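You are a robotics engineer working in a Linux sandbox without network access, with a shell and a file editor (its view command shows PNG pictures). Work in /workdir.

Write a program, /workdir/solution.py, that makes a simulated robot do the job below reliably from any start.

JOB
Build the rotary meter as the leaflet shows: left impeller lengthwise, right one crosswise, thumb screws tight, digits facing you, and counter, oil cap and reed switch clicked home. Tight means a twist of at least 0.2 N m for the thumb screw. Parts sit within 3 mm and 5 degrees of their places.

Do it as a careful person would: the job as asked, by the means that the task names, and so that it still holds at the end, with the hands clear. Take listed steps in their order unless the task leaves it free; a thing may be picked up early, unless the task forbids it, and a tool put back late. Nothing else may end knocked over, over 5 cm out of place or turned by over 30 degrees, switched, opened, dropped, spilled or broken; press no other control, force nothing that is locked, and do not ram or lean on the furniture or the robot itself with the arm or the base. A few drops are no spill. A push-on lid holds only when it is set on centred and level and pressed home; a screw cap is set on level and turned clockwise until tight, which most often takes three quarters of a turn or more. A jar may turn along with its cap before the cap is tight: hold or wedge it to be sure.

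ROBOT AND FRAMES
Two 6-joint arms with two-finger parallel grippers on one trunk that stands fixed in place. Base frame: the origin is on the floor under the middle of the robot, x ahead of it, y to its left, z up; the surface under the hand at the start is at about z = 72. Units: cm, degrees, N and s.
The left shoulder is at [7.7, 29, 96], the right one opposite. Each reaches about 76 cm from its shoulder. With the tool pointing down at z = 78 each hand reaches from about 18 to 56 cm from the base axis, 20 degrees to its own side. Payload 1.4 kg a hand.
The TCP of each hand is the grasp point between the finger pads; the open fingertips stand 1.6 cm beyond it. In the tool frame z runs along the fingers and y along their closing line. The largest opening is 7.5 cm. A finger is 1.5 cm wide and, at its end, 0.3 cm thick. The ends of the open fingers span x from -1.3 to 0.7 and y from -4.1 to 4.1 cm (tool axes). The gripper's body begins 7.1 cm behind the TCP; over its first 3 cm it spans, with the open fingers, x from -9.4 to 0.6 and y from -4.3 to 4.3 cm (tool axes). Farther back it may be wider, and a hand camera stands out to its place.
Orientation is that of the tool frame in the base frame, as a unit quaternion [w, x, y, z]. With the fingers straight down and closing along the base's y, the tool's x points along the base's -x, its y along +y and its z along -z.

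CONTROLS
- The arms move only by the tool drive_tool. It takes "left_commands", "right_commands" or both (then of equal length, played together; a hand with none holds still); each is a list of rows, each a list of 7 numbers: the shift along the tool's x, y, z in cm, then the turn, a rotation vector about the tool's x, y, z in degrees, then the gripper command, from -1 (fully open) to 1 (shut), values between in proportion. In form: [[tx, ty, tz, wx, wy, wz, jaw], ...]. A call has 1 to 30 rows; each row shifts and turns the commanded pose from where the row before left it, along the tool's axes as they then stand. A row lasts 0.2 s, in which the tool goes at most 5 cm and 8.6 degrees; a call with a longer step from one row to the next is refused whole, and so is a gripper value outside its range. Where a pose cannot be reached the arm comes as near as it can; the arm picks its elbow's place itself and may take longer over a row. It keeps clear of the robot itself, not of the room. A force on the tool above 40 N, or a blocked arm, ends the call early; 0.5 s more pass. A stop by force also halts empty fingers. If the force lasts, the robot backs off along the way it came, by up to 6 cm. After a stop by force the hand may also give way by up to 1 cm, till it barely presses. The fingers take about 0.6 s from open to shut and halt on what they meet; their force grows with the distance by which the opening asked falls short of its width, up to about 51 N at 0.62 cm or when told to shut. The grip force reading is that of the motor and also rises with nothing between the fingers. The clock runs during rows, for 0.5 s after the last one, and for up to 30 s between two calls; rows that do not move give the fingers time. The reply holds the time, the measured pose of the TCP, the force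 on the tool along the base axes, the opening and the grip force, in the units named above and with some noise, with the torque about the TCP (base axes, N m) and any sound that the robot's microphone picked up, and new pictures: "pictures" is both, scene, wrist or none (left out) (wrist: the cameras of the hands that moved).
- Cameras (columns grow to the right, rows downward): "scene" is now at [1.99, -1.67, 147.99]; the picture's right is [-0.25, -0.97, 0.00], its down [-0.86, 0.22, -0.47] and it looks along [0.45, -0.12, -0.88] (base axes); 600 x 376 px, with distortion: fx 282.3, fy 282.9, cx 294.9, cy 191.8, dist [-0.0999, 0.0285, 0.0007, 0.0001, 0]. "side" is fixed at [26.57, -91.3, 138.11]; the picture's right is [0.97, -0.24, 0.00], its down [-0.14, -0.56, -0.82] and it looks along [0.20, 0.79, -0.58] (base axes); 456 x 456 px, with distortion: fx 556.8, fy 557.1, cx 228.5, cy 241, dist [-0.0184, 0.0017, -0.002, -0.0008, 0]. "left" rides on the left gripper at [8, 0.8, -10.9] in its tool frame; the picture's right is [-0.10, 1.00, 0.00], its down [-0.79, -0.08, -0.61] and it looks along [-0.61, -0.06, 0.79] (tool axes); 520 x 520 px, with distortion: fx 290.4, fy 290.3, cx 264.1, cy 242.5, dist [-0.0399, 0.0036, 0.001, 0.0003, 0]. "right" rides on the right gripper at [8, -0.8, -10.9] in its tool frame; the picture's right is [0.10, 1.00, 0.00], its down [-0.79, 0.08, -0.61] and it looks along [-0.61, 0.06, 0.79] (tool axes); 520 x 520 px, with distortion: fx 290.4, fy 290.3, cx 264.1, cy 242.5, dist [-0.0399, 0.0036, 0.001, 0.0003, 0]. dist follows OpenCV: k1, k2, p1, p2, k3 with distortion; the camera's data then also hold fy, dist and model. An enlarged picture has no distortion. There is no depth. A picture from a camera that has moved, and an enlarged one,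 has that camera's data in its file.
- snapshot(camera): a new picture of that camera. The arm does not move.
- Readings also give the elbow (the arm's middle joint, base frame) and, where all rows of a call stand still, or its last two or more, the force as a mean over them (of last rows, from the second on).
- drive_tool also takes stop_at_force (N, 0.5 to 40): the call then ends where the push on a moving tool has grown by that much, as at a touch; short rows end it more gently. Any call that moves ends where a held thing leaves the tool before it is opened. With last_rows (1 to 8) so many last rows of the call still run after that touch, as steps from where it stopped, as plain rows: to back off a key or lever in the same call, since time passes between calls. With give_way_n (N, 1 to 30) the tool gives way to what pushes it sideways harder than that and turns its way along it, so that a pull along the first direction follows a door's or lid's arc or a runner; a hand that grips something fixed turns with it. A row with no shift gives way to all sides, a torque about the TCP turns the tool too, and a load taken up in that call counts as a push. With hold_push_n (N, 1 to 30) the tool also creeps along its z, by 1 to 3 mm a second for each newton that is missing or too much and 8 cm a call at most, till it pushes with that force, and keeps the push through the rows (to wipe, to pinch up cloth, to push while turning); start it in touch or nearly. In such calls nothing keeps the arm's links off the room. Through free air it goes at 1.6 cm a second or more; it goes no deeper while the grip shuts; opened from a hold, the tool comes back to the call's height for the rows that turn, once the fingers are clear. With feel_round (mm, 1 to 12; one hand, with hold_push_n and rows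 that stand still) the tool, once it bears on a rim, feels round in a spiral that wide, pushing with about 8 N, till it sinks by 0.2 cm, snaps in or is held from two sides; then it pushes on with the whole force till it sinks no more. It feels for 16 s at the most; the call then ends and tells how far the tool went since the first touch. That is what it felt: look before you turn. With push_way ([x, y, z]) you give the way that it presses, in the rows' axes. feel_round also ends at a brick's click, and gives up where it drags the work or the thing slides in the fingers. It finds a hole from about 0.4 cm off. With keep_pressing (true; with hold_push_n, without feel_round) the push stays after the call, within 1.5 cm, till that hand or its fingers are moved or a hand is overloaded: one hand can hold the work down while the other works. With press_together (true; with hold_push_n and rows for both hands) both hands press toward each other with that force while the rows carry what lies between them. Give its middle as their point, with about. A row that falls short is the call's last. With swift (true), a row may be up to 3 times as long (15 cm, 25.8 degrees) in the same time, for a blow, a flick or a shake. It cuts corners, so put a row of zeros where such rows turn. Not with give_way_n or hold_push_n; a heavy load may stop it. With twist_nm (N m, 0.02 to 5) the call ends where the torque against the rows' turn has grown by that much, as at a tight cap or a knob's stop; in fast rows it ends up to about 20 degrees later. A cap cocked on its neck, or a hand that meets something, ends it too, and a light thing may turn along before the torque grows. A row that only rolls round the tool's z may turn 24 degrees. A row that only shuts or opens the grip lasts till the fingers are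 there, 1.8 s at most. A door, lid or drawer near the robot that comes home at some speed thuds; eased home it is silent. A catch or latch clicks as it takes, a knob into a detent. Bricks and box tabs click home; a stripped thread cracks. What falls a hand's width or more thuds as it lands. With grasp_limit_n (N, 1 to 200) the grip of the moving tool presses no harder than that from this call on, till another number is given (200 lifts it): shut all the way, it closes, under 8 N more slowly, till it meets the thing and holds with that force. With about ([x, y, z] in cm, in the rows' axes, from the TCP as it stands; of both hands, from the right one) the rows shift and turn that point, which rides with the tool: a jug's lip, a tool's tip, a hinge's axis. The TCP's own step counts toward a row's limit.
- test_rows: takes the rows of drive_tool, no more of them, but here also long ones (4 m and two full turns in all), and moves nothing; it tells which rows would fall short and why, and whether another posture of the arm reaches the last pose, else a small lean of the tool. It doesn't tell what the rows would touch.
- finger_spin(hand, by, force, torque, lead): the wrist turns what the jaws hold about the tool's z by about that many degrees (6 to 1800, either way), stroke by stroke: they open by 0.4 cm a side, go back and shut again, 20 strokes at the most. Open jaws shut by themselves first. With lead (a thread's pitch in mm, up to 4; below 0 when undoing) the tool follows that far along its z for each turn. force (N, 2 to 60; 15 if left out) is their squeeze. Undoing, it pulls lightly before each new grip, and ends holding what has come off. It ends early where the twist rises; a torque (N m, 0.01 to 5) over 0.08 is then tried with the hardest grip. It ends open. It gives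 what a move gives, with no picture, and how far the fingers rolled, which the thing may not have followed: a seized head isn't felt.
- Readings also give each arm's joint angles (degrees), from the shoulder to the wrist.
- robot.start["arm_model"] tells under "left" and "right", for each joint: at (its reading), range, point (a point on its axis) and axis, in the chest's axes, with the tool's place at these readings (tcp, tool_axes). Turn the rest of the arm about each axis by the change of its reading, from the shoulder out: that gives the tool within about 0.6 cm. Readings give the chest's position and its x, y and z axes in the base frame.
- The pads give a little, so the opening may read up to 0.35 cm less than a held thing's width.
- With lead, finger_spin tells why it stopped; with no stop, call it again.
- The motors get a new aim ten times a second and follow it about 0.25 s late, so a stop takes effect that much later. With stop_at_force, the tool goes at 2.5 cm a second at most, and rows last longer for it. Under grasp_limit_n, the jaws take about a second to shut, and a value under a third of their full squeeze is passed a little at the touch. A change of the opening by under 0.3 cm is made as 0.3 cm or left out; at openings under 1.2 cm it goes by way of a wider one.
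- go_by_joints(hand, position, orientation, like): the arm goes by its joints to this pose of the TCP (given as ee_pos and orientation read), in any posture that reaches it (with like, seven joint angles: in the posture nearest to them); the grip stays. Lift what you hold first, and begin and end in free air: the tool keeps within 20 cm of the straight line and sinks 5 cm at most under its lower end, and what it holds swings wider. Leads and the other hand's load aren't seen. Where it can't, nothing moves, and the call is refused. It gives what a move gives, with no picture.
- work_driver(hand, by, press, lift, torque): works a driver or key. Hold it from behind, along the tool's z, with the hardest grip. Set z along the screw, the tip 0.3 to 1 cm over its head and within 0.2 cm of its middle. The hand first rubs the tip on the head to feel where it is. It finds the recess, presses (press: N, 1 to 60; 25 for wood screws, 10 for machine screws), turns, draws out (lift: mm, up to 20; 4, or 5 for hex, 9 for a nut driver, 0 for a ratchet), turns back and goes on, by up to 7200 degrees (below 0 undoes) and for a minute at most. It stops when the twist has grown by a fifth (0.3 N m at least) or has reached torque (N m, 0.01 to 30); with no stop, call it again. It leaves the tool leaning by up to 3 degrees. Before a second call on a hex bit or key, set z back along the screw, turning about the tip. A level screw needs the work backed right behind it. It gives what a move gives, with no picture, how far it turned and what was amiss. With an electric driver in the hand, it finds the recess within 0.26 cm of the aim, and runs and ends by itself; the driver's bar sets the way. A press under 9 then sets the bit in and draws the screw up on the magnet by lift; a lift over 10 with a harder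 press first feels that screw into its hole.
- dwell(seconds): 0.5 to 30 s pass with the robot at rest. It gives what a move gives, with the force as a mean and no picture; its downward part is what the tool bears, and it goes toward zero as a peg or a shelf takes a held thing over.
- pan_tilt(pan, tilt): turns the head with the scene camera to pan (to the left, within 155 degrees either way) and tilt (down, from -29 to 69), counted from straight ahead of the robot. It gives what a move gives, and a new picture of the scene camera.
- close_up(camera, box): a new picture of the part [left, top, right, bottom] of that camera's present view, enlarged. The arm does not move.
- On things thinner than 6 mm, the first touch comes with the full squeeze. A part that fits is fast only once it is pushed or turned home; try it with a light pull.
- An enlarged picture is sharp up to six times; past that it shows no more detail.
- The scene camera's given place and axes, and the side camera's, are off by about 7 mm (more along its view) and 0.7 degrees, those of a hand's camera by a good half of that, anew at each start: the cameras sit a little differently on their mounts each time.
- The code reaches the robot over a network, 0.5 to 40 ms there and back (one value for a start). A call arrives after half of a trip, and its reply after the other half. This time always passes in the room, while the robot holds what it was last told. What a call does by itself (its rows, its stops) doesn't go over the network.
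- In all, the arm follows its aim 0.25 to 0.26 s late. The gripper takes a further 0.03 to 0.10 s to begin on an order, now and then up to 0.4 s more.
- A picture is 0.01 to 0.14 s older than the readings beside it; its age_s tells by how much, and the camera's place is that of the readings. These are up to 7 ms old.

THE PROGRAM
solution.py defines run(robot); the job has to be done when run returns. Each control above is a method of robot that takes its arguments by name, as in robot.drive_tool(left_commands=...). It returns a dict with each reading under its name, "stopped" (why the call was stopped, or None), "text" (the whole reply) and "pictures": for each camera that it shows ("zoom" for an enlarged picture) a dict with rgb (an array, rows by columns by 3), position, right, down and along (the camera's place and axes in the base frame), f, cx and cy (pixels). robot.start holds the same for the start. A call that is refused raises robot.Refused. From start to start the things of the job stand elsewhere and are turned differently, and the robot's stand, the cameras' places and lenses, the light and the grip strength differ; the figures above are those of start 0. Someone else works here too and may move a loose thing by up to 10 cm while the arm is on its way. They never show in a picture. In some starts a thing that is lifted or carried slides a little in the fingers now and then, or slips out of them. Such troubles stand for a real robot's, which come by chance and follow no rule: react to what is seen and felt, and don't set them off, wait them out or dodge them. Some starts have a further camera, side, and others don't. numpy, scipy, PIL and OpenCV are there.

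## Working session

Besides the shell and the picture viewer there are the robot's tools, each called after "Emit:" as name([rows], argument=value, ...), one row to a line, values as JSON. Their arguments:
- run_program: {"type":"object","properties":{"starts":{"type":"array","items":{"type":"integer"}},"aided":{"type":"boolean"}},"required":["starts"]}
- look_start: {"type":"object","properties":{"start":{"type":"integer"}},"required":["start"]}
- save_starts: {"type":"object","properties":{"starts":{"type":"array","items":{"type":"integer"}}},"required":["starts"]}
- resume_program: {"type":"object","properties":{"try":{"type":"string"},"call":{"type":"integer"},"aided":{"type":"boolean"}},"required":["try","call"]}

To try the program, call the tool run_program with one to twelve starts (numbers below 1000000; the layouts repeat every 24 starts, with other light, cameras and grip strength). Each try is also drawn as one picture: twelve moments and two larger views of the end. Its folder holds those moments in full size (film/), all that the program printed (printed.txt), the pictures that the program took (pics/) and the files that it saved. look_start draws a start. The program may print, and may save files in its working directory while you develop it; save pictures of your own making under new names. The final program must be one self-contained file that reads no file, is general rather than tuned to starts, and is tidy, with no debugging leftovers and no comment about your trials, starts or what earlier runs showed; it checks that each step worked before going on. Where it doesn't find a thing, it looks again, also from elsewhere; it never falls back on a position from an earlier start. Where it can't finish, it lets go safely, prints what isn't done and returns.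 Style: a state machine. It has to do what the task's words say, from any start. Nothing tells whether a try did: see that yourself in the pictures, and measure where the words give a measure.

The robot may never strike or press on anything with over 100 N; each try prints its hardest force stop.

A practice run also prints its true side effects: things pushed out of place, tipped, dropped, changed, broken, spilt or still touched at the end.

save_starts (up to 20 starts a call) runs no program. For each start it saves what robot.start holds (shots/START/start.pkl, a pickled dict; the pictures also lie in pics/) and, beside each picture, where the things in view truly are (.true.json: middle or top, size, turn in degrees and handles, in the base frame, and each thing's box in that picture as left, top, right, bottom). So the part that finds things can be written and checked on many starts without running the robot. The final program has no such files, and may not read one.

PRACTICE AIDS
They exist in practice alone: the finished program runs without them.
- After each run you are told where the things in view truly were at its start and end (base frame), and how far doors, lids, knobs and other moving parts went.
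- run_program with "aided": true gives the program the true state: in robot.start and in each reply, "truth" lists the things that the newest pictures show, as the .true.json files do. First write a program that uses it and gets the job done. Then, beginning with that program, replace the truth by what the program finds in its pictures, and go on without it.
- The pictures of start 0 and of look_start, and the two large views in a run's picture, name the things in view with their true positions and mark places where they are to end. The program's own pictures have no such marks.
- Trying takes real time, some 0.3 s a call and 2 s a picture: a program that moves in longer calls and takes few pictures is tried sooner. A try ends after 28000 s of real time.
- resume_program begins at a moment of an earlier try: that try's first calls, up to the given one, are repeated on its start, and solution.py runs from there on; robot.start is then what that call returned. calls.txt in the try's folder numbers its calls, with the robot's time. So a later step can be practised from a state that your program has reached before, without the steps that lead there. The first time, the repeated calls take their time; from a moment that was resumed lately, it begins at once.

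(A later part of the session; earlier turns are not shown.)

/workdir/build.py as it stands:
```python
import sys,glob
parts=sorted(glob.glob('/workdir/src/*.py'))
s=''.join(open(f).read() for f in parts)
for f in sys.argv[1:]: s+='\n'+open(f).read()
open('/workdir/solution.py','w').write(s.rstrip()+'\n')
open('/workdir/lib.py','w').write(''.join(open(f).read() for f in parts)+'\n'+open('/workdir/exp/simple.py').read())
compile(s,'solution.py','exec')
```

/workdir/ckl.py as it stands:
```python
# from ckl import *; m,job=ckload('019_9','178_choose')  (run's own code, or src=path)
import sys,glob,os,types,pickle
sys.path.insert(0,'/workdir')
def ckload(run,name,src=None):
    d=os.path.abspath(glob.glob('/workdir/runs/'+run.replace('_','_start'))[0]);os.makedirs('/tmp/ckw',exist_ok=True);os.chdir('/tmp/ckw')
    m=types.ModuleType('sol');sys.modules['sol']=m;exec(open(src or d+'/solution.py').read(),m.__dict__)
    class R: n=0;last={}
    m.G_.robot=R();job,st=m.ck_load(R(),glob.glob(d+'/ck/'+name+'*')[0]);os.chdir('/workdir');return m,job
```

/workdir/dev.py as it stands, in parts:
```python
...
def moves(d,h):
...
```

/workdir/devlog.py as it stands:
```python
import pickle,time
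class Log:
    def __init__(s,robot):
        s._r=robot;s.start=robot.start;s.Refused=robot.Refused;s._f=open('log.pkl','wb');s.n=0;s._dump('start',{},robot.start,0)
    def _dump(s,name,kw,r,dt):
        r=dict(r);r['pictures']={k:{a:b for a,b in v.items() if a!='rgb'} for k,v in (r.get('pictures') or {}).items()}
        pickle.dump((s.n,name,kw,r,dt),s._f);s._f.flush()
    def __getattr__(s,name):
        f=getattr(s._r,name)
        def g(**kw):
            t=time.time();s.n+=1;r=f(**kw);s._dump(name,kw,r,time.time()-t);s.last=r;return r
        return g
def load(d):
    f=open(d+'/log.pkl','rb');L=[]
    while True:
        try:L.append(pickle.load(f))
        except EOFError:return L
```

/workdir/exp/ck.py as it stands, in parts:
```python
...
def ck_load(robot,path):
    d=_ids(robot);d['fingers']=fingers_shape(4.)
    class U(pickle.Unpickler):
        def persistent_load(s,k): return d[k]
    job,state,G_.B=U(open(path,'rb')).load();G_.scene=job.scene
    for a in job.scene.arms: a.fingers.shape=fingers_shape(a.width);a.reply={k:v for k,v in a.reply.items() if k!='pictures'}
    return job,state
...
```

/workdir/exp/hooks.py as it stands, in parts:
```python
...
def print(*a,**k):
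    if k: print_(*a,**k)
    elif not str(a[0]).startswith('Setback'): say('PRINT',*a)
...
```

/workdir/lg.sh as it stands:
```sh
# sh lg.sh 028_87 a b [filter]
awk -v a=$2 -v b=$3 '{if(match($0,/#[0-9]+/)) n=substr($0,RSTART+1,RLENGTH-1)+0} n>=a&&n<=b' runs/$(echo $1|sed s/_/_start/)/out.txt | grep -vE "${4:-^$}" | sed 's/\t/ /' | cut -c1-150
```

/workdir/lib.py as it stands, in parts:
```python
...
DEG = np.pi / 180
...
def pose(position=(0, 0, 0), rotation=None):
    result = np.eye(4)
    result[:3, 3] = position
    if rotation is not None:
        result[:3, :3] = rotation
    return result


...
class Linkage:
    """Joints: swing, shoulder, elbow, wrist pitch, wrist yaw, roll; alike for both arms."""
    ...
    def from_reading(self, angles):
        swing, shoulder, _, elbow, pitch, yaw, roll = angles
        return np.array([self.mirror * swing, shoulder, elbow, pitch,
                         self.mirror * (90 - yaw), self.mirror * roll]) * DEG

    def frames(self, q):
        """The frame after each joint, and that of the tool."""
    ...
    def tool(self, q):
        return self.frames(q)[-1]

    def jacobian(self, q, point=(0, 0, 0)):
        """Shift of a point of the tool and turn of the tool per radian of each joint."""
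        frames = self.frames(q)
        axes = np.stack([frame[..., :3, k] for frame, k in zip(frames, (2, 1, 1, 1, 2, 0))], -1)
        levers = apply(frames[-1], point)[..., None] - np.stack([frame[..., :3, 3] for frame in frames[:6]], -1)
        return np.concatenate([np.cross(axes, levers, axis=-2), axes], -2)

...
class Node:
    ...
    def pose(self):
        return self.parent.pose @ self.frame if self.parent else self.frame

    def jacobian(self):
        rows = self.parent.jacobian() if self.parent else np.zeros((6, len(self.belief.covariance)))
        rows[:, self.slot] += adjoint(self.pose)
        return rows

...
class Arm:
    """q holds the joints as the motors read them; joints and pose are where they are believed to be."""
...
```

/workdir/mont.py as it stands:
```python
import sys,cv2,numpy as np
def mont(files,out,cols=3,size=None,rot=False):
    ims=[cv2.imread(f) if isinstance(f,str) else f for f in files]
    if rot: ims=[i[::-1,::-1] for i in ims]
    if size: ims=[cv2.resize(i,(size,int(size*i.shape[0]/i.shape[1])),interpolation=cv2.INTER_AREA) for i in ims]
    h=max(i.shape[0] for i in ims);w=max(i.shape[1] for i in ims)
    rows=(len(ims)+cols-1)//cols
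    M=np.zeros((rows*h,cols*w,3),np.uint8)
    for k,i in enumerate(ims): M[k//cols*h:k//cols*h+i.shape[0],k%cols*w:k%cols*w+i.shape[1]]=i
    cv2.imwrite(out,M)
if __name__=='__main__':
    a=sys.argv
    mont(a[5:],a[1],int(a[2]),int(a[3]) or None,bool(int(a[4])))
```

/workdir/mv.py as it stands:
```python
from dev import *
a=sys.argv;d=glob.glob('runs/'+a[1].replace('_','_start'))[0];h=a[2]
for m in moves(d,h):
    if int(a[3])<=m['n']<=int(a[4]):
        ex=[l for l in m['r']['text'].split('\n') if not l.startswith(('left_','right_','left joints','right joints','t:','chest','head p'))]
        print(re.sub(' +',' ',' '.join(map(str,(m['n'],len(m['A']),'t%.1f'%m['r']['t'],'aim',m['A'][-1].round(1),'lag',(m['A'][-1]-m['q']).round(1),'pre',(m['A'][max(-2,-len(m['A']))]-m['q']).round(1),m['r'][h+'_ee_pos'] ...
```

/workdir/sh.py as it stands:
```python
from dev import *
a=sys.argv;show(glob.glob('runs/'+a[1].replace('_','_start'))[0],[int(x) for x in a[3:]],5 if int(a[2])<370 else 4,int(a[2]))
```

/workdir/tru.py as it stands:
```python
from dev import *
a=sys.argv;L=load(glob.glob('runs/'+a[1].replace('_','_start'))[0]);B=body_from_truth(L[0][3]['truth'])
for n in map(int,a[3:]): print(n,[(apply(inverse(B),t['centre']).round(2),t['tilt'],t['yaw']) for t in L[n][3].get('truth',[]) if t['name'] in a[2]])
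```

```bash
cd /workdir && python3 build.py >/dev/null; sh lg.sh 028_85 452 487 'cover' | grep -vE "#47[06]|#483"; ./py mv.py 028_85 left 469 487 | cut -c1-170; ./py tru.py 028_85 'thumb screw' 470 476 483 488; ./py sh.py 028_85 440 470 476 483 488
```

```text
 #452 l screw m0.74 n283 s2.7 [-0.1 0.52 -0.16 -0.2 0.86 -2.85] WIDE(0.37) 
 trim 0.0 x5 [0.43 0.17] [-0.48 0.1 0.24 0.11 1.82 -0.11] h5.14
 #458 l screw m0.68 n230 s2.0 [0.35 -0.01 0.16 -0.06 -0.41 -4.19] WIDE(0.30) 
 trim 0.0 x4 [-0.18 -0.42] [0.07 -0. -0.03 2.99 1.78 -0.44] h5.45
 #463 l screw m0.66 n239 s0.4 [-0.03 -0.01 -0.04 0.06 0.08 -0.02] 
 trim 0.0 x0 [0.06 -0.02] [0.06 -0.02 -0.03 3.04 1.82 -0.46] h5.49
LIFT #465 t752
 #467 l screw m0.61 n239 s2.7 [0.22 0.09 0.31 0.29 3.04 -0.34] 
 in hand [-0.81 -0.05 -0.19 -3.91 3.09 -0.27] w 2.25 TRUE [-30.9 2. 3.4] foot 1.7 yaw -168 tilt 85 belief [-30.99 3.33 3.35] yaw -168 tilt 87
CARRY #467 t755
INSERT #471 t765
 square x3 [2.09 -2.94 0.93]
 trim 5.7 x5 [-1.84 -3.4 ] [-2.59 -2.5 -0.07 2. -13.14 -1.07] h5.52
 trim 5.7 x3 [-1.85 -3.39] [-0.02 -0.01 0. 0.96 -20.23 5.58] h8.21
469 13 t764.8 aim [-58.3 41.4 95.9 -40.4 22.4 -8.4] lag [-0.9 -0. -0.1 -3.7 -3.7 -2.5] pre [-1.4 1.9 0.7 -5. -2.5 -1.5] [45.12, -18.32, 93.29] F [-0.5, 4.3, 1.5] 
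472 9 t767.6 aim [-58.8 42.7 94.6 -40.9 22.6 -8.2] lag [-1.3 0.4 -0.7 -3.4 -3.9 -2.4] pre [-1.9 2.4 -1.6 -4.6 -5.2 -3.3] [45.35, -18.53, 93.24] F [-1.9, 6.7, 1.5] 
473 9 t770.0 aim [-58.7 42.7 94.7 -40.9 22.6 -8.2] lag [-1.3 0.2 -0.6 -2.7 -4. -2.5] pre [-2.1 2.3 -1.5 -4.3 -5.6 -3.7] [45.44, -18.57, 93.25] F [-0.4, 2.1, 1.6] 
474 9 t772.3 aim [-58.7 42.6 94.7 -40.9 22.6 -8.1] lag [-1.3 0. -0.6 -2.4 -4. -2.4] pre [-2.2 2.3 -1.6 -4.2 -5.9 -4. ] [45.46, -18.59, 93.26] F [-0.1, 3.4, 2.5] 
475 13 t775.8 aim [-57.4 43.3 95.1 -41.1 19.6 -11.4] lag [-0.9 0.2 -0.3 -1.3 -5.6 -3.7] pre [-2.2 2.6 -0.6 -3.1 -7.6 -5.3] [46.03, -18.54, 93.21] F [-0.4, 4.5, 3.3] 
478 4 t777.6 aim [-56.5 42.6 95.1 -43.3 17.5 -12.1] lag [-1. -0.3 -0.4 -3.3 -5.1 -3.8] pre [-1.9 0.3 -0.4 -5.1 -7. -5.3] [46.39, -18.5, 93.27] F [-1.1, 3.5, 1.9] 
479 4 t779.0 aim [-55.5 42.6 95.2 -42.4 15.4 -14.4] lag [-1. -0.5 -0.3 -2.4 -5.2 -3.6] pre [-2. -0.4 -0.4 -4.2 -7.1 -5.2] [46.8, -18.4, 93.21] F [-0.5, 4.0, -0.2] 
480 4 t780.3 aim [-54.5 42.6 95.2 -41.5 13.4 -16.6] lag [-1. -0.4 -0.3 -1.6 -5.2 -3.7] pre [-2. -0.5 -0.3 -3.4 -7.2 -5.3] [47.14, -18.31, 93.15] F [1.0, 3.2, 1.2] 
481 4 t781.6 aim [-53.5 42.6 95.3 -40.9 11.4 -18.7] lag [-1. -0.4 -0.3 -1.2 -4.9 -3.6] pre [-2. -0.4 -0.3 -3. -6.8 -5.2] [47.46, -18.18, 93.09] F [0.9, 3.5, 0.2] 
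482 4 t783.0 aim [-52.5 42.5 95.4 -40.5 9.2 -20.9] lag [-1. -0.4 -0.3 -0.9 -4.8 -3.5] pre [-2.1 -0.4 -0.4 -2.7 -6.7 -5.1] [47.77, -18.04, 93.02] F [0.1, 2.7, 0.7] 
485 5 t785.0 aim [-51.5 42.5 95.4 -47. 5.7 -20.5] lag [ 0.1 -0.4 -0.4 -2. -0.9 -0.4] pre [-1. -0.4 -0.4 -3.8 -2.8 -2. ] [46.38, -20.23, 95.18] F [-2.0, 0.7, -0.7] 
486 4 t786.4 aim [-51.5 42.5 95.6 -47.2 6. -20.1] lag [ 0.1 -0.5 -0.3 -0.5 0.4 0.5] pre [ 0.1 -0.5 -0.4 -2.3 -1.5 -1.1] [46.2, -20.56, 95.84] F [-0.8, 0.0, -1.0] 
487 4 t787.7 aim [-51.6 42.5 95.6 -47.2 6.3 -19.8] lag [ 0. -0.4 -0.3 -0.5 -0.1 -0.2] pre [ 0.1 -0.4 -0.3 -0.5 1.1 0.7] [46.39, -20.38, 95.82] F [-0.7, -1.0, -0.5] 
470 [(array([ 2.1,  0.9, 15.4]), 5, 68.0), (array([-5.3, -0.4,  9.7]), 0, -39.0)]
476 [(array([ 2.2,  1.4, 15.4]), 9, 67.0), (array([-5.3, -0.4,  9.7]), 0, -39.0)]
483 [(array([ 2. ,  2.2, 15.2]), 21, 62.0), (array([-5.3, -0.4,  9.7]), 0, -39.0)]
488 [(array([ 5.3,  0.6, 18.1]), 20, 53.0), (array([-5.3, -0.4,  9.7]), 0, -39.0)]
```

View /tmp/m.png

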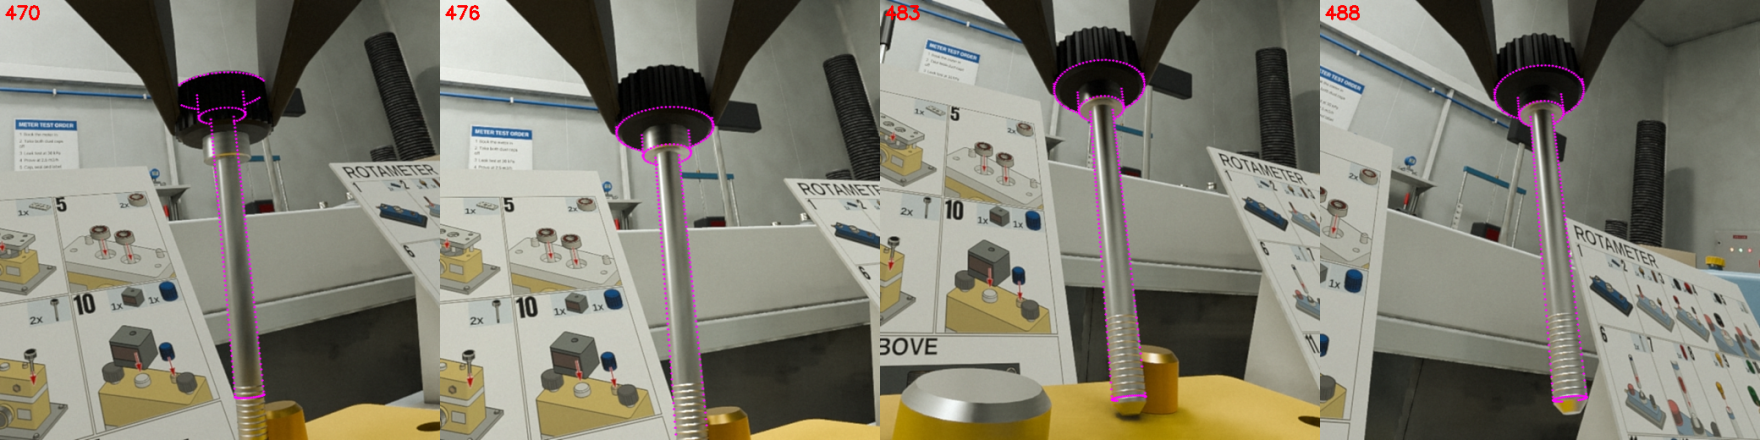

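```bash
cd /workdir && sh lg.sh 028_85 432 451 'cover'; ./py mv.py 028_85 left 444 468 | cut -c1-150;  ./py sh.py 028_85 360 $(sh lg.sh 028_85 440 467 | grep -oE "#[0-9]+ l screw" | tr -dc '0-9\n')
```

```text
 #432 r screw m0.68 n256 s0.6 [-0.02 -0.04 0.03 0.02 -0.02 -0.28] 
 trim 5.7 x1 [-0.04 0.07] [0.01 -0.06 0. -0.92 2.49 0.24] h6.42
 #435 r screw m0.69 n256 s0.5 [-0.01 -0.02 0.02 -0. -0.04 0.13] 
 trim 5.7 x0 [0.02 -0.04] [0.02 -0.04 -0. -0.96 2.49 0.12] h6.42
 = left thumb screw [-0.18 -0.07 0.49 -1.01 1.07 -0.15] TRUE [-5.4 -0.4 10.3] foot 6.1 yaw 49 tilt 1 belief [-5.41 -0.56 10.16] yaw 50 tilt 1
PRESS #438 t705
 = left thumb screw [-0.13 -0.01 0.54 -0.83 1.07 -0.16] TRUE [-5.4 -0.4 10.3] foot 6.1 yaw 49 tilt 1 belief [-5.46 -0.51 10.22] yaw 50 tilt 1
RELEASE #439 t706
CHECK #441 t710
 #443 r screw m0.70 n132 s0.6 [0.03 0.02 0.05 0.38 0.11 -0.22] 
 = left thumb screw [0.02 0.01 0.06 0.37 0.11 -0.22] TRUE [-5.3 -0.4 9.7] foot 5.6 yaw 51 tilt 0 belief [-5.4 -0.43 9.72] yaw 50 tilt 1
CHOOSE #443 t710
PLAN thumb screw -> right thumb screw left c4.8 w2.40 pinch [0. 0. 7.65] rel75 [-10. 72. 46. 62. -11. -27.] [-60. 52. 91. -36. 28. -8.]
APPROACH #443 t710
 #447 l screw m0.65 n285 s0.9 [0.02 -0.12 0.23 -0.6 2.06 -1.16] 
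GRASP #447 t726
 square x1 [-0.29 0.07 0.02]
 #450 l screw m0.62 n283 s1.9 [0.11 -0.15 -0.09 -0.03 0.23 -0.08] 
 trim 2.2 x0 [0.06 -0.04] [0.06 -0.04 -0.03 -1.43 0.16 0.21] h2.47
445 1 t719.5 aim [ 70.4 -19.3 110.6 65.2 -1.2 -2.1] lag [-0.1 -0.4 -0.3 -0.2 0. 0.1] pre [-0.1 -0.4 -0.3 -0.2 0. 0.1] [14.25, 51.8, 102.22] F [-0.3, 0
446 30 t726.1 aim [ -9.5 65.6 46.9 63.5 -10. -30.1] lag [ 0.1 -0.2 0.8 -0.2 0.2 0.1] pre [-0.4 1.9 -0. -1.3 -1.1 -0.6] [53.53, 16.75, 79.68] F [4.0, -
448 15 t730.0 aim [ -9.4 71.7 36.6 69.9 -11. -28.9] lag [ 0.1 -0.7 -0.1 -0.1 -0.3 0.1] pre [ 0.6 1.4 -0.9 1. -1.5 1. ] [53.26, 16.78, 78.25] F [4.9, -
449 6 t731.8 aim [ -9.5 72.9 36.7 68. -11.7 -29. ] lag [ 0.1 -1.9 1.9 -1.4 0. -0. ] pre [ 0.2 0.2 1.8 -2.6 -1.3 0. ] [53.55, 16.39, 77.09] F [7.7, -1.
451 10 t734.6 aim [ -9.6 77. 34.9 66.2 -12.9 -29.2] lag [ 0. 0.2 -0.7 -0.6 0.2 0.2] pre [ 0.1 2.2 1.1 -2.1 -1.1 -0.6] [53.5, 15.98, 75.1] F [-8.3, 1.7
453 4 t736.3 aim [ -9.6 76.5 35.4 65.4 -12.9 -26.3] lag [-0. -0.6 1.6 -0.7 0.2 0.2] pre [-0. -0.1 1.2 -2.4 1.4 1.1] [54.43, 16.05, 75.48] F [4.9, 0.3,
454 4 t737.6 aim [ -9.6 76.7 33.5 66.8 -12.8 -26.3] lag [ 0. 0.6 0.6 0.3 0. -0.1] pre [0. 0.3 2.4 1.5 1.3 0.9] [54.95, 15.98, 76.58] F [-7.7, 1.9, 1.9
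455 4 t739.0 aim [ -9.7 75.9 32.5 67.4 -12.7 -26.4] lag [-0. 0.1 0.5 -0.1 -0.1 0. ] pre [-0. 0.9 1.5 1.3 1.3 -0.7] [55.07, 16.05, 77.19] F [-4.4, -0.6
456 4 t740.3 aim [ -9.6 75.8 31.4 68.2 -13. -26.4] lag [-0. -0.1 1.5 -0.2 0.1 0.1] pre [-0.1 0. 2.7 1. -1.1 0. ] [55.61, 15.87, 78.14] F [0.6, -0.3, 0
457 4 t741.7 aim [ -9.6 75.7 29.3 69.5 -13.1 -26.2] lag [-0. 0.7 1.3 0.2 0. -0. ] pre [-0. 0.8 3.3 1.3 0.1 0.9] [56.24, 15.77, 79.66] F [-10.3, 1.3, 0
459 4 t743.5 aim [ -9.6 74.4 28.3 68.6 -15.6 -22.2] lag [-0. -0.5 -0.1 0.7 -0.2 0.1] pre [-0. 0.8 0.9 -0.9 -1.4 1. ] [56.47, 15.4, 79.7] F [-6.7, 2.1,
460 4 t744.8 aim [ -9.6 74.9 27.6 69.1 -15.7 -22.2] lag [-0. 1. -0. 1.2 -0.2 0.1] pre [-0. 0.5 0.8 2.5 -1.5 0.1] [57.06, 15.28, 80.99] F [-8.5, 1.8, 0
461 4 t746.1 aim [ -9.5 74.1 26.4 69.9 -15.7 -22.1] lag [ 0. -0.7 -0.6 -0.2 0.1 0.2] pre [-0. 0.1 0.6 1.5 -1.3 1.1] [56.18, 15.33, 80.5] F [-1.1, 0.4,
462 4 t747.4 aim [ -9.5 74.8 26.2 69.9 -15.6 -22.1] lag [ 0.1 -0.4 -0.6 -0.1 -0.2 0.1] pre [ 0.1 -1.1 -0.4 -1.3 1.1 1.1] [56.19, 15.4, 80.22] F [4.1, 
464 12 t750.6 aim [ -9.6 81.7 26.2 70.1 -15.5 -22.2] lag [-0.1 -0.6 -0.2 0.2 0.2 0. ] pre [-0. 1.6 -0.1 0. 0.1 0.1] [54.14, 15.76, 74.38] F [-5.3, 0.9
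465 5 t752.1 aim [ -9.5 82.4 25.2 70.3 -15.7 -22.2] lag [ 0. 0.2 -1.4 -0.6 0. -0. ] pre [ 0. 0.2 -1.4 -0.6 0. -0. ] [53.6, 15.84, 74.35] F [-20.4, 2.8
466 9 t754.7 aim [ -9.5 78.9 26.6 73.4 -15.8 -22.2] lag [ 0.1 -0.9 0.6 -1.1 -0. 0. ] pre [ 0.1 -3.1 -0.8 0.2 0. 0. ] [53.3, 15.77, 76.85] F [7.1, -1.4
468 30 t761.6 aim [-40.5 47.7 58.2 20. 9.2 -12.6] lag [-0.4 -2.4 -1.1 1.7 1.3 0.6] pre [-0. -1. 2.2 -2.4 1. 0.5] [55.61, -10.05, 92.46] F [0.1, 0.8, -
```

View /tmp/m.png

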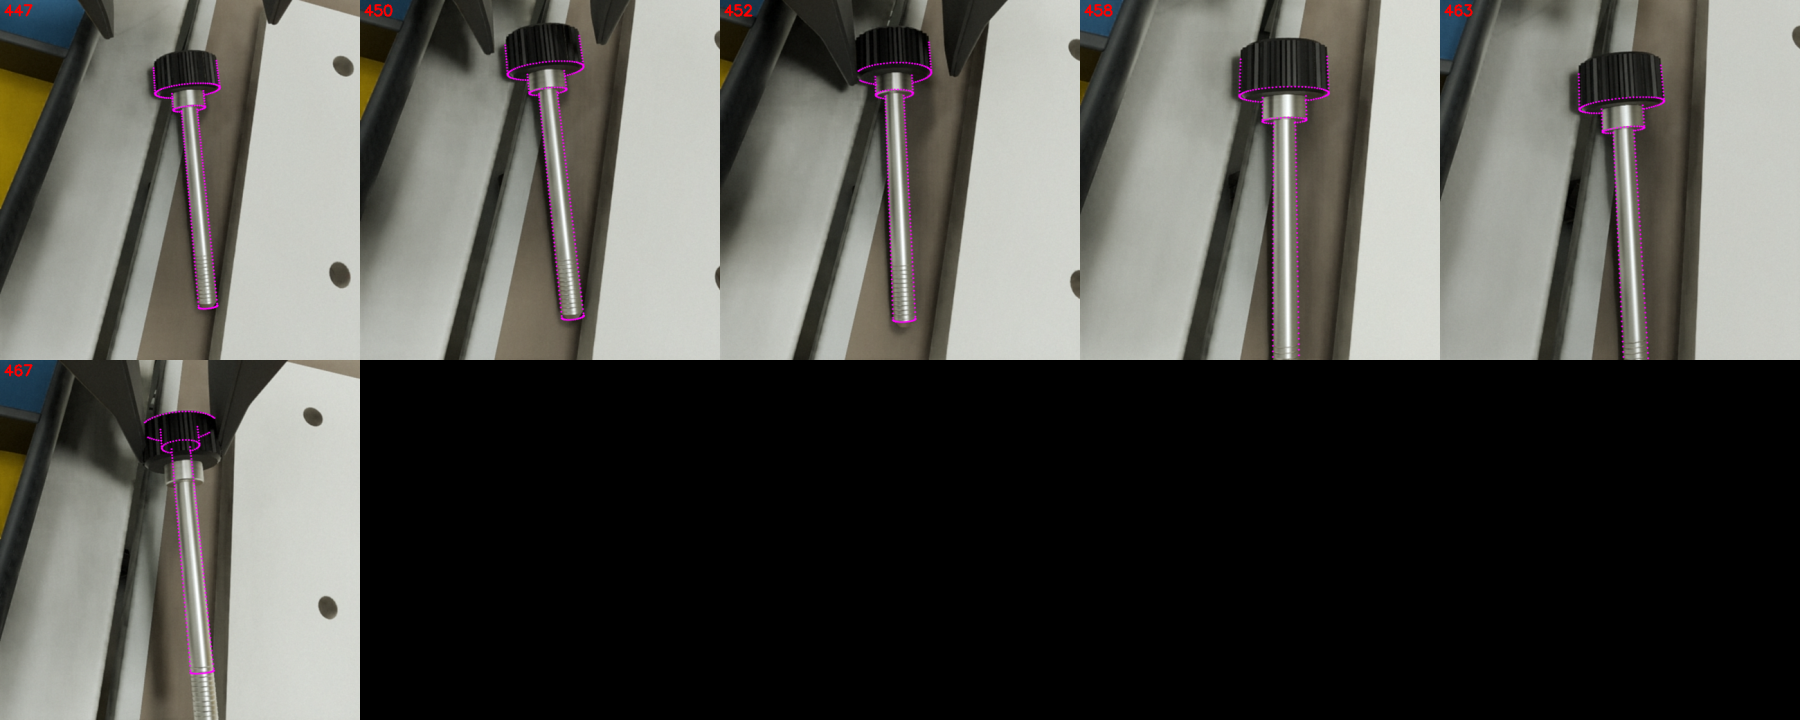

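```bash
cd /workdir && cat mv.py; cat > /tmp/t.py <<'EOF'
from dev import *
L=load('runs/028_start85');k=Linkage(L[0][3],'left')
for n,name,kw,r,dt in L[444:467]:
    if 'left_ee_pos' not in r: continue
    q=k.from_reading(r['left_joint angles']);T=k.tool(q);F=k.frames(q)
    R=Rotation.from_quat(np.roll(r['left_orientation'],-1)).as_matrix()
    print(n,name[:5],r['t'],r['left_joint angles'],(r['left_ee_pos']-T[:3,3]).round(2),(Rotation.from_matrix(R@T[:3,:3].T).as_rotvec()/DEG).round(1),(r['left_elbow']-F[2][:3,3]).round(1))
EOF
./py /tmp/t.py
```

```text
from dev import *
a=sys.argv;d=glob.glob('runs/'+a[1].replace('_','_start'))[0];h=a[2]
for m in moves(d,h):
    if int(a[3])<=m['n']<=int(a[4]):
        ex=[l for l in m['r']['text'].split('\n') if not l.startswith(('left_','right_','left joints','right joints','t:','chest','head p'))]
        print(re.sub(' +',' ',' '.join(map(str,(m['n'],len(m['A']),'t%.1f'%m['r']['t'],'aim',m['A'][-1].round(1),'lag',(m['A'][-1]-m['q']).round(1),'pre',(m['A'][max(-2,-len(m['A']))]-m['q']).round(1),m['r'][h+'_ee_pos'],'F',m['r'][h+'_ft_force'],ex or '')))))
444 drive 718.8 [-70.8, -18.9, 0.0, 111.0, 65.4, 88.8, 2.3] [-0.04  0.02  0.  ] [-0.  -0.   0.1] [ 0. -0.  0.]
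445 go_by 719.5 [-70.5, -18.9, 0.0, 111.0, 65.4, 88.8, 2.3] [-0.03  0.03  0.01] [0. 0. 0.] [-0. -0.  0.]
446 drive 726.1 [9.6, 65.9, 0.0, 45.9, 63.8, 79.8, 30.2] [-0.02 -0.01  0.02] [ 0.1 -0.   0. ] [-0.  -0.1  0. ]
448 drive 730.0 [9.5, 72.4, 0.0, 36.8, 69.9, 79.2, 29.0] [-0.02 -0.02  0.04] [0.  0.1 0. ] [ 0. -0. -0.]
449 drive 731.8 [9.6, 74.6, 0.0, 35.0, 69.2, 78.3, 29.0] [-0.05 -0.02 -0.04] [ 0.1  0.1 -0.1] [ 0.  0. -0.]
451 drive 734.6 [9.6, 76.8, 0.0, 35.5, 66.8, 76.9, 29.4] [-0.02 -0.02 -0.03] [0. 0. 0.] [-0.  0. -0.]
453 drive 736.3 [9.7, 77.1, 0.0, 33.7, 66.2, 77.0, 26.5] [0.04 0.06 0.  ] [-0.  -0.   0.1] [-0. -0. -0.]
454 drive 737.6 [9.7, 76.3, 0.0, 32.7, 66.7, 77.1, 26.2] [0.04 0.03 0.03] [ 0.  -0.1  0.1] [0.1 0.1 0. ]
455 drive 739.0 [9.6, 76.1, 0.0, 31.5, 67.8, 77.3, 26.4] [-0.03  0.   -0.04] [ 0.1 -0.   0. ] [-0.   0.  -0.1]
456 drive 740.3 [9.6, 76.1, 0.0, 29.5, 68.6, 76.9, 26.4] [0.01 0.02 0.03] [-0.  -0.   0.1] [-0.   0.  -0.1]
457 drive 741.7 [9.6, 74.8, 0.0, 28.5, 69.0, 76.9, 26.3] [0.01 0.02 0.  ] [-0.   0.  -0.1] [ 0. -0. -0.]
459 drive 743.5 [9.6, 75.3, 0.0, 27.7, 68.3, 74.6, 22.2] [-0.01  0.05 -0.  ] [ 0.  -0.   0.1] [-0.1 -0.  -0. ]
460 drive 744.8 [9.5, 74.4, 0.0, 26.5, 68.6, 74.5, 22.2] [-0.03 -0.04 -0.04] [-0. -0.  0.] [ 0.  0. -0.]
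461 drive 746.1 [9.5, 75.1, 0.0, 26.3, 70.4, 74.1, 22.2] [-0.06 -0.02 -0.05] [0.1 0.1 0.1] [-0.  -0.1  0. ]
462 drive 747.4 [9.6, 75.4, 0.0, 26.3, 70.3, 74.5, 22.2] [-0.01  0.03 -0.03] [ 0. -0. -0.] [ 0. -0.  0.]
464 drive 750.6 [9.5, 82.8, 0.0, 25.3, 70.5, 74.3, 22.2] [-0.01  0.01  0.02] [-0.  -0.1  0. ] [-0.  -0.1 -0. ]
465 drive 752.1 [9.5, 82.2, 0.0, 26.7, 70.8, 74.3, 22.2] [-0.05  0.   -0.  ] [ 0.   0.1 -0. ] [ 0.  -0.1  0. ]
466 drive 754.7 [9.6, 79.9, 0.0, 25.7, 74.7, 74.2, 22.2] [-0.01 -0.01 -0.05] [ 0.1 -0.  -0. ] [-0. -0. -0.]
```

```bash
cd /workdir && cat tq.py; ./py tq.py 028_85 left 444 468 | cut -c1-170
```

```text
from dev import *
a=sys.argv;d=glob.glob('runs/'+a[1].replace('_','_start'))[0];h=a[2]
for m in moves(d,h):
    if int(a[3])<=m['n']<=int(a[4]):
        r=m['r'];print(re.sub(' +',' ',' '.join(map(str,(m['n'],len(m['A']),'%.1f'%r['t'],'q',m['q'].round(1),'lag',(m['A'][-1]-m['q'])[1:4].round(1),'F',r[h+'_ft_force'][0],'w',r[h+'_width'])))))
445 1 719.5 q [ 70.6 -18.9 110.9 65.4 -1.2 -2.2] lag [-0.4 -0.3 -0.2] F -0.3 w 7.5
446 30 726.1 q [ -9.6 65.8 46.1 63.7 -10.1 -30.3] lag [-0.2 0.8 -0.2] F 4.0 w 4.78
448 15 730.0 q [ -9.5 72.4 36.7 70.1 -10.8 -29.1] lag [-0.7 -0.1 -0.1] F 4.9 w 2.99
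449 6 731.8 q [ -9.6 74.8 34.8 69.4 -11.7 -29. ] lag [-1.9 1.9 -1.4] F 7.7 w 2.99
451 10 734.6 q [ -9.6 76.8 35.6 66.8 -13.1 -29.4] lag [ 0.2 -0.7 -0.6] F -8.3 w 2.99
453 4 736.3 q [ -9.6 77.1 33.7 66.1 -13. -26.5] lag [-0.6 1.6 -0.7] F 4.9 w 2.99
454 4 737.6 q [ -9.7 76.1 33. 66.5 -12.8 -26.3] lag [0.6 0.6 0.3] F -7.7 w 2.99
455 4 739.0 q [ -9.6 75.9 32.1 67.5 -12.6 -26.5] lag [ 0.1 0.5 -0.1] F -4.4 w 2.99
456 4 740.3 q [ -9.6 75.9 29.8 68.4 -13.1 -26.5] lag [-0.1 1.5 -0.2] F 0.6 w 2.99
457 4 741.7 q [ -9.6 75. 28.1 69.3 -13.1 -26.2] lag [0.7 1.3 0.2] F -10.3 w 2.99
459 4 743.5 q [ -9.6 74.9 28.4 67.9 -15.4 -22.2] lag [-0.5 -0.1 0.7] F -6.7 w 2.99
460 4 744.8 q [ -9.5 73.9 27.6 67.9 -15.5 -22.3] lag [ 1. -0. 1.2] F -8.5 w 2.99
461 4 746.1 q [ -9.6 74.8 27. 70.1 -15.8 -22.3] lag [-0.7 -0.6 -0.2] F -1.1 w 2.99
462 4 747.4 q [ -9.6 75.2 26.8 70. -15.4 -22.2] lag [-0.4 -0.6 -0.1] F 4.1 w 2.99
464 12 750.6 q [ -9.5 82.3 26.3 69.9 -15.7 -22.2] lag [-0.6 -0.2 0.2] F -5.3 w 2.99
465 5 752.1 q [ -9.5 82.3 26.6 71. -15.7 -22.2] lag [ 0.2 -1.4 -0.6] F -20.4 w 2.25
466 9 754.7 q [ -9.6 79.8 26. 74.5 -15.7 -22.2] lag [-0.9 0.6 -1.1] F 7.1 w 2.25
468 30 761.6 q [-40.1 50.1 59.3 18.4 7.9 -13.3] lag [-2.4 -1.1 1.7] F 0.1 w 2.25
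```

```bash
cd /workdir && cat > lagw.py <<'EOF'
from dev import *
a=sys.argv;d=glob.glob('runs/'+a[1].replace('_','_start'))[0];h=a[2];k=Linkage(load(d)[0][3],h)
for m in moves(d,h):
    if int(a[3])<=m['n']<=int(a[4]):
        r=m['r'];q=k.from_reading(r[h+'_joint angles']);J=k.jacobian(q)
        lw=-np.r_[r[h+'_ft_force'],np.array(r[h+'_wrist_torque'])*100]@J/Arm.STIFFNESS/DEG;lm=m['A'][-1]-q/DEG
        print(re.sub(' +',' ',' '.join(map(str,(m['n'],'q',(q/DEG)[1:4].round(1),'mine',lm[1:4].round(1),'wrench',lw[1:4].round(1),'diff',(lw-lm)[1:4].round(1),'cm',(J@(lw-lm)*DEG)[:3].round(2))))))
EOF
./py lagw.py 028_85 left 444 475; ./py lagw.py 028_85 left 508 530
```

```text
445 q [-18.9 111. 65.4] mine [-0.4 -0.4 -0.2] wrench [-0.2 -0.1 0.2] diff [0.2 0.3 0.4] cm [ 0.1 -0.27 -0.24]
446 q [65.9 45.9 63.8] mine [-0.3 1. -0.3] wrench [1. 1. 5.5] diff [1.2 0.1 5.8] cm [-2.69 0.78 -0.95]
448 q [72.4 36.8 69.9] mine [-0.7 -0.2 0. ] wrench [0.6 0.9 6.3] diff [1.3 1.1 6.2] cm [-3.43 0.55 -1.14]
449 q [74.6 35. 69.2] mine [-1.7 1.7 -1.2] wrench [ 0.9 1.4 10.3] diff [ 2.6 -0.3 11.6] cm [-5.45 0.91 -1.44]
451 q [76.8 35.5 66.8] mine [ 0.2 -0.6 -0.6] wrench [ -1.1 -1.5 -11.3] diff [ -1.3 -0.9 -10.7] cm [ 5.24 -0.72 0.76]
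453 q [77.1 33.7 66.2] mine [-0.6 1.7 -0.8] wrench [0.9 1. 6.3] diff [ 1.6 -0.6 7.1] cm [-3.31 -0.26 -0.65]
454 q [76.3 32.7 66.7] mine [0.4 0.8 0.1] wrench [ -0.4 -1.1 -10.6] diff [ -0.9 -2. -10.7] cm [ 5.5 -0.91 1.09]
455 q [76.1 31.5 67.8] mine [-0.2 1. -0.4] wrench [-0.4 -0.7 -5.3] diff [-0.3 -1.7 -4.9] cm [3.05 0.47 0.62]
456 q [76.1 29.5 68.6] mine [-0.3 1.9 -0.4] wrench [0.1 0.1 0.9] diff [ 0.4 -1.7 1.3] cm [0.08 0.06 0.36]
457 q [74.8 28.5 69. ] mine [0.9 0.8 0.5] wrench [ -0.9 -1.5 -13.4] diff [ -1.8 -2.4 -13.9] cm [ 7.28 -0.5 2.31]
459 q [75.3 27.7 68.3] mine [-0.9 0.6 0.3] wrench [-1.1 -1.3 -8.7] diff [-0.3 -1.9 -9. ] cm [ 4.38 -1.12 1.09]
460 q [74.4 26.5 68.6] mine [0.5 1.1 0.5] wrench [ -0.6 -1.2 -11.1] diff [ -1.1 -2.2 -11.6] cm [ 5.91 -0.71 2.05]
461 q [75.1 26.3 70.4] mine [-1. 0.1 -0.5] wrench [-0.6 -0.4 -1.5] diff [ 0.4 -0.5 -1. ] cm [ 0.44 -0.29 -0.09]
462 q [75.4 26.3 70.3] mine [-0.6 -0.1 -0.4] wrench [0.3 0.6 5.3] diff [0.9 0.7 5.7] cm [-2.9 0.15 -0.99]
464 q [82.8 25.3 70.5] mine [-1.1 0.9 -0.4] wrench [-0.9 -1. -6.8] diff [ 0.3 -1.8 -6.4] cm [ 3.31 -0.39 0.13]
465 q [82.2 26.7 70.8] mine [ 0.2 -1.5 -0.5] wrench [ -1.9 -3.1 -27.6] diff [ -2.2 -1.6 -27.2] cm [12.63 -0.85 0.38]
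466 q [79.9 25.7 74.7] mine [-1. 0.9 -1.3] wrench [0.8 1.1 8.9] diff [ 1.8 0.2 10.3] cm [-4.84 0.58 -0.81]
468 q [50. 59.2 18.3] mine [-2.3 -1. 1.7] wrench [-1.2 -0.9 -2.8] diff [ 1.1 0.2 -4.6] cm [ 0.83 -1.11 0.05]
469 q [ 41.4 96. -36.6] mine [ 0. -0.1 -3.8] wrench [ 0.3 -0.5 -2.5] diff [ 0.2 -0.4 1.3] cm [-0.17 -0.05 -0.48]
472 q [ 42.3 95.3 -37.5] mine [ 0.4 -0.7 -3.4] wrench [ 0.2 -0.9 -3.7] diff [-0.2 -0.3 -0.3] cm [-0.04 -0.37 0.45]
473 q [ 42.5 95.3 -38.2] mine [ 0.2 -0.6 -2.7] wrench [ 0.3 -0.1 -1.4] diff [0.2 0.5 1.3] cm [ 0.86 1.43 -0.94]
474 q [ 42.6 95.3 -38.3] mine [ 0. -0.6 -2.6] wrench [ 0.8 0. -0.3] diff [0.7 0.6 2.3] cm [ 0.06 0.9 -2.08]
475 q [ 43.1 95.3 -39.7] mine [ 0.2 -0.2 -1.4] wrench [ 1. 0. -0.4] diff [0.8 0.3 1. ] cm [-0.18 0.37 -1.42]
508 q [28.7 93.1 39.3] mine [-0.3 -0. -0.2] wrench [-0.2 -0.1 -0.4] diff [ 0.2 -0.1 -0.2] cm [ 0.14 0.02 -0.05]
509 q [54.5 69.2 48.4] mine [-0.6 -0.6 0.3] wrench [-0.2 -0.1 0.4] diff [0.3 0.5 0.1] cm [-0.43 0.14 -0.46]
511 q [54.5 69.3 48.3] mine [-0.3 -0.2 -0.1] wrench [-0.4 -0.6 -3.1] diff [-0.1 -0.4 -3. ] cm [ 1.37 -0.68 0.18]
512 q [65. 50.8 64.1] mine [-0.6 -0.2 0.7] wrench [0.7 1.4 9.6] diff [1.4 1.6 8.9] cm [-4.73 0.78 -1. ]
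514 q [66.8 51.2 62.1] mine [-0.2 -0.6 -0. ] wrench [-0.2 -0.2 -0.4] diff [-0. 0.4 -0.3] cm [-0.14 -0.39 -0.06]
516 q [70.7 51. 59.2] mine [-0.5 0.1 -0.9] wrench [-0.7 -1. -6.2] diff [-0.2 -1.1 -5.3] cm [ 2.79 -0.08 0.05]
518 q [70.7 50.9 58.6] mine [-0.4 -0.1 -0.3] wrench [-0.1 0.3 3.5] diff [0.3 0.4 3.8] cm [-1.95 -0.37 0.05]
520 q [70.8 51. 58.5] mine [-0.1 -0.3 -0.1] wrench [0.3 0.4 2.5] diff [0.4 0.7 2.6] cm [-1.58 -0.03 -0.29]
521 q [70.8 51. 58.6] mine [-0.2 -0.1 -0.3] wrench [ 0. -0. -0.3] diff [ 0.2 0.1 -0. ] cm [-0.15 -0.07 -0.18]
522 q [70.8 50.9 58.5] mine [-0.2 -0. -0.1] wrench [0.2 0.7 5.9] diff [0.4 0.8 5.9] cm [-2.98 -0.02 -0.04]
523 q [70.7 51.1 58.6] mine [-0.2 -0.3 -0.3] wrench [-0.3 -0.7 -4.7] diff [-0.1 -0.4 -4.4] cm [ 2.04 0.03 -0.16]
524 q [67.8 50.5 61.7] mine [-0.5 0.4 -0.5] wrench [0.1 0.2 2. ] diff [ 0.6 -0.2 2.5] cm [-1.01 0.29 -0.2 ]
526 q [ 50.5 74.2 -16.1] mine [ 1.4 0.8 -1.6] wrench [0.6 0.4 0.8] diff [-0.8 -0.4 2.5] cm [0.24 0.42 0.39]
527 q [ 50.4 74.2 -16.2] mine [-0.7 -0. -0.3] wrench [-0.7 -0.1 -0.1] diff [ 0.1 -0.1 0.1] cm [-0.04 0.28 0.05]
530 q [ 49.7 74.2 -16.2] mine [-0.1 -0.4 0.5] wrench [-0.2 0.3 1.6] diff [-0. 0.7 1.1] cm [ 0.74 1.77 -0.6 ]
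```

```bash
cd /workdir && cat > /tmp/t.py <<'EOF'
from ckl import *
import numpy as np
for run,idx in (('028_85',0),('025_49',1),('025_42',1)):
    fs=sorted(glob.glob('/workdir/runs/'+run.replace('_','_start')+'/ck/*'),key=lambda f:int(f.split('/')[-1].split('_')[0]))
    m,job=ckload(run,fs[0].split('/')[-1]);last=None
    for f in fs:
        job,_=m.ck_load(None,f);a=job.scene.arms[idx];o=(a.offsets/m.DEG)
        if last is None or abs(o-last).max()>.7: print(run,f.split('/')[-1],o.round(1),(a.play/m.DEG).round(1)[1:4],'q',(a.q/m.DEG).round()[1:4],job.scene.meter.pose[:3,3]);last=o
EOF
./py /tmp/t.py
```

```text
028_85 30_choose.pkl [ 0.   3.3 -4.9  5.5  1.3  2.7] [-0.  0.  0.] q [-23. 116.  64.] [ 46.   -15.51  71.93]
028_85 50_insert.pkl [-0.5  2.9 -4.1  5.2  1.3  2.6] [-0.  0.  0.] q [-23. 116.  64.] [ 45.5  -15.74  71.93]
028_85 78_grasp.pkl [-0.6  2.2 -3.2  4.7  1.4  2.4] [-0.1 -0.1 -0.1] q [49. 69. 26.] [ 45.4  -15.68  71.92]
028_85 165_insert.pkl [-0.8  1.9 -2.5  4.4  1.3  2.6] [0. 0. 0.] q [-20. 113.  64.] [ 45.11 -15.86  71.93]
028_85 292_choose.pkl [-0.8  1.  -1.3  4.   1.1  2.8] [0. 0. 0.] q [-20. 113.  64.] [ 44.89 -15.74  72.1 ]
028_85 471_insert.pkl [-0.7  0.2  0.2  3.1  1.   3. ] [0.1 0.2 0.1] q [ 41.  96. -37.] [ 44.82 -15.6   72.08]
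025_49 31_choose.pkl [-1.   4.  -5.8  6.6  1.1  2.5] [0.  0.1 0.1] q [40. 59. 71.] [ 50.61 -20.91  71.9 ]
025_49 52_insert.pkl [-1.1  1.3 -0.8  3.8  1.2  3.3] [-0.1  0.1  0.2] q [ 11. 144. -42.] [ 50.28 -20.92  71.73]
025_42 30_choose.pkl [-2.   5.9 -8.2  8.9  2.1 -0.1] [0.  0.1 0.1] q [31. 82. 55.] [ 46.31 -15.2   71.88]
025_42 33_grasp.pkl [-2.1  5.1 -7.2  8.4  2.1 -0.1] [-0.1 -0.1  0. ] q [48. 64. 28.] [ 46.14 -15.31  71.88]
025_42 47_insert.pkl [-2.2  2.9 -3.4  6.9  2.1  0.3] [0.1 0.3 0.2] q [ 19. 109.  24.] [ 45.48 -15.67  71.89]
025_42 84_choose.pkl [-2.3  2.4 -2.4  6.5  2.2  0.4] [0.1 0.2 0. ] q [ 20. 111.  17.] [ 45.27 -15.78  71.89]
025_42 171_insert.pkl [-3.   1.8 -1.5  6.5  2.2  0. ] [-0.   0.   0.1] q [ 29. 100.  29.] [ 45.1  -16.27  71.89]
```

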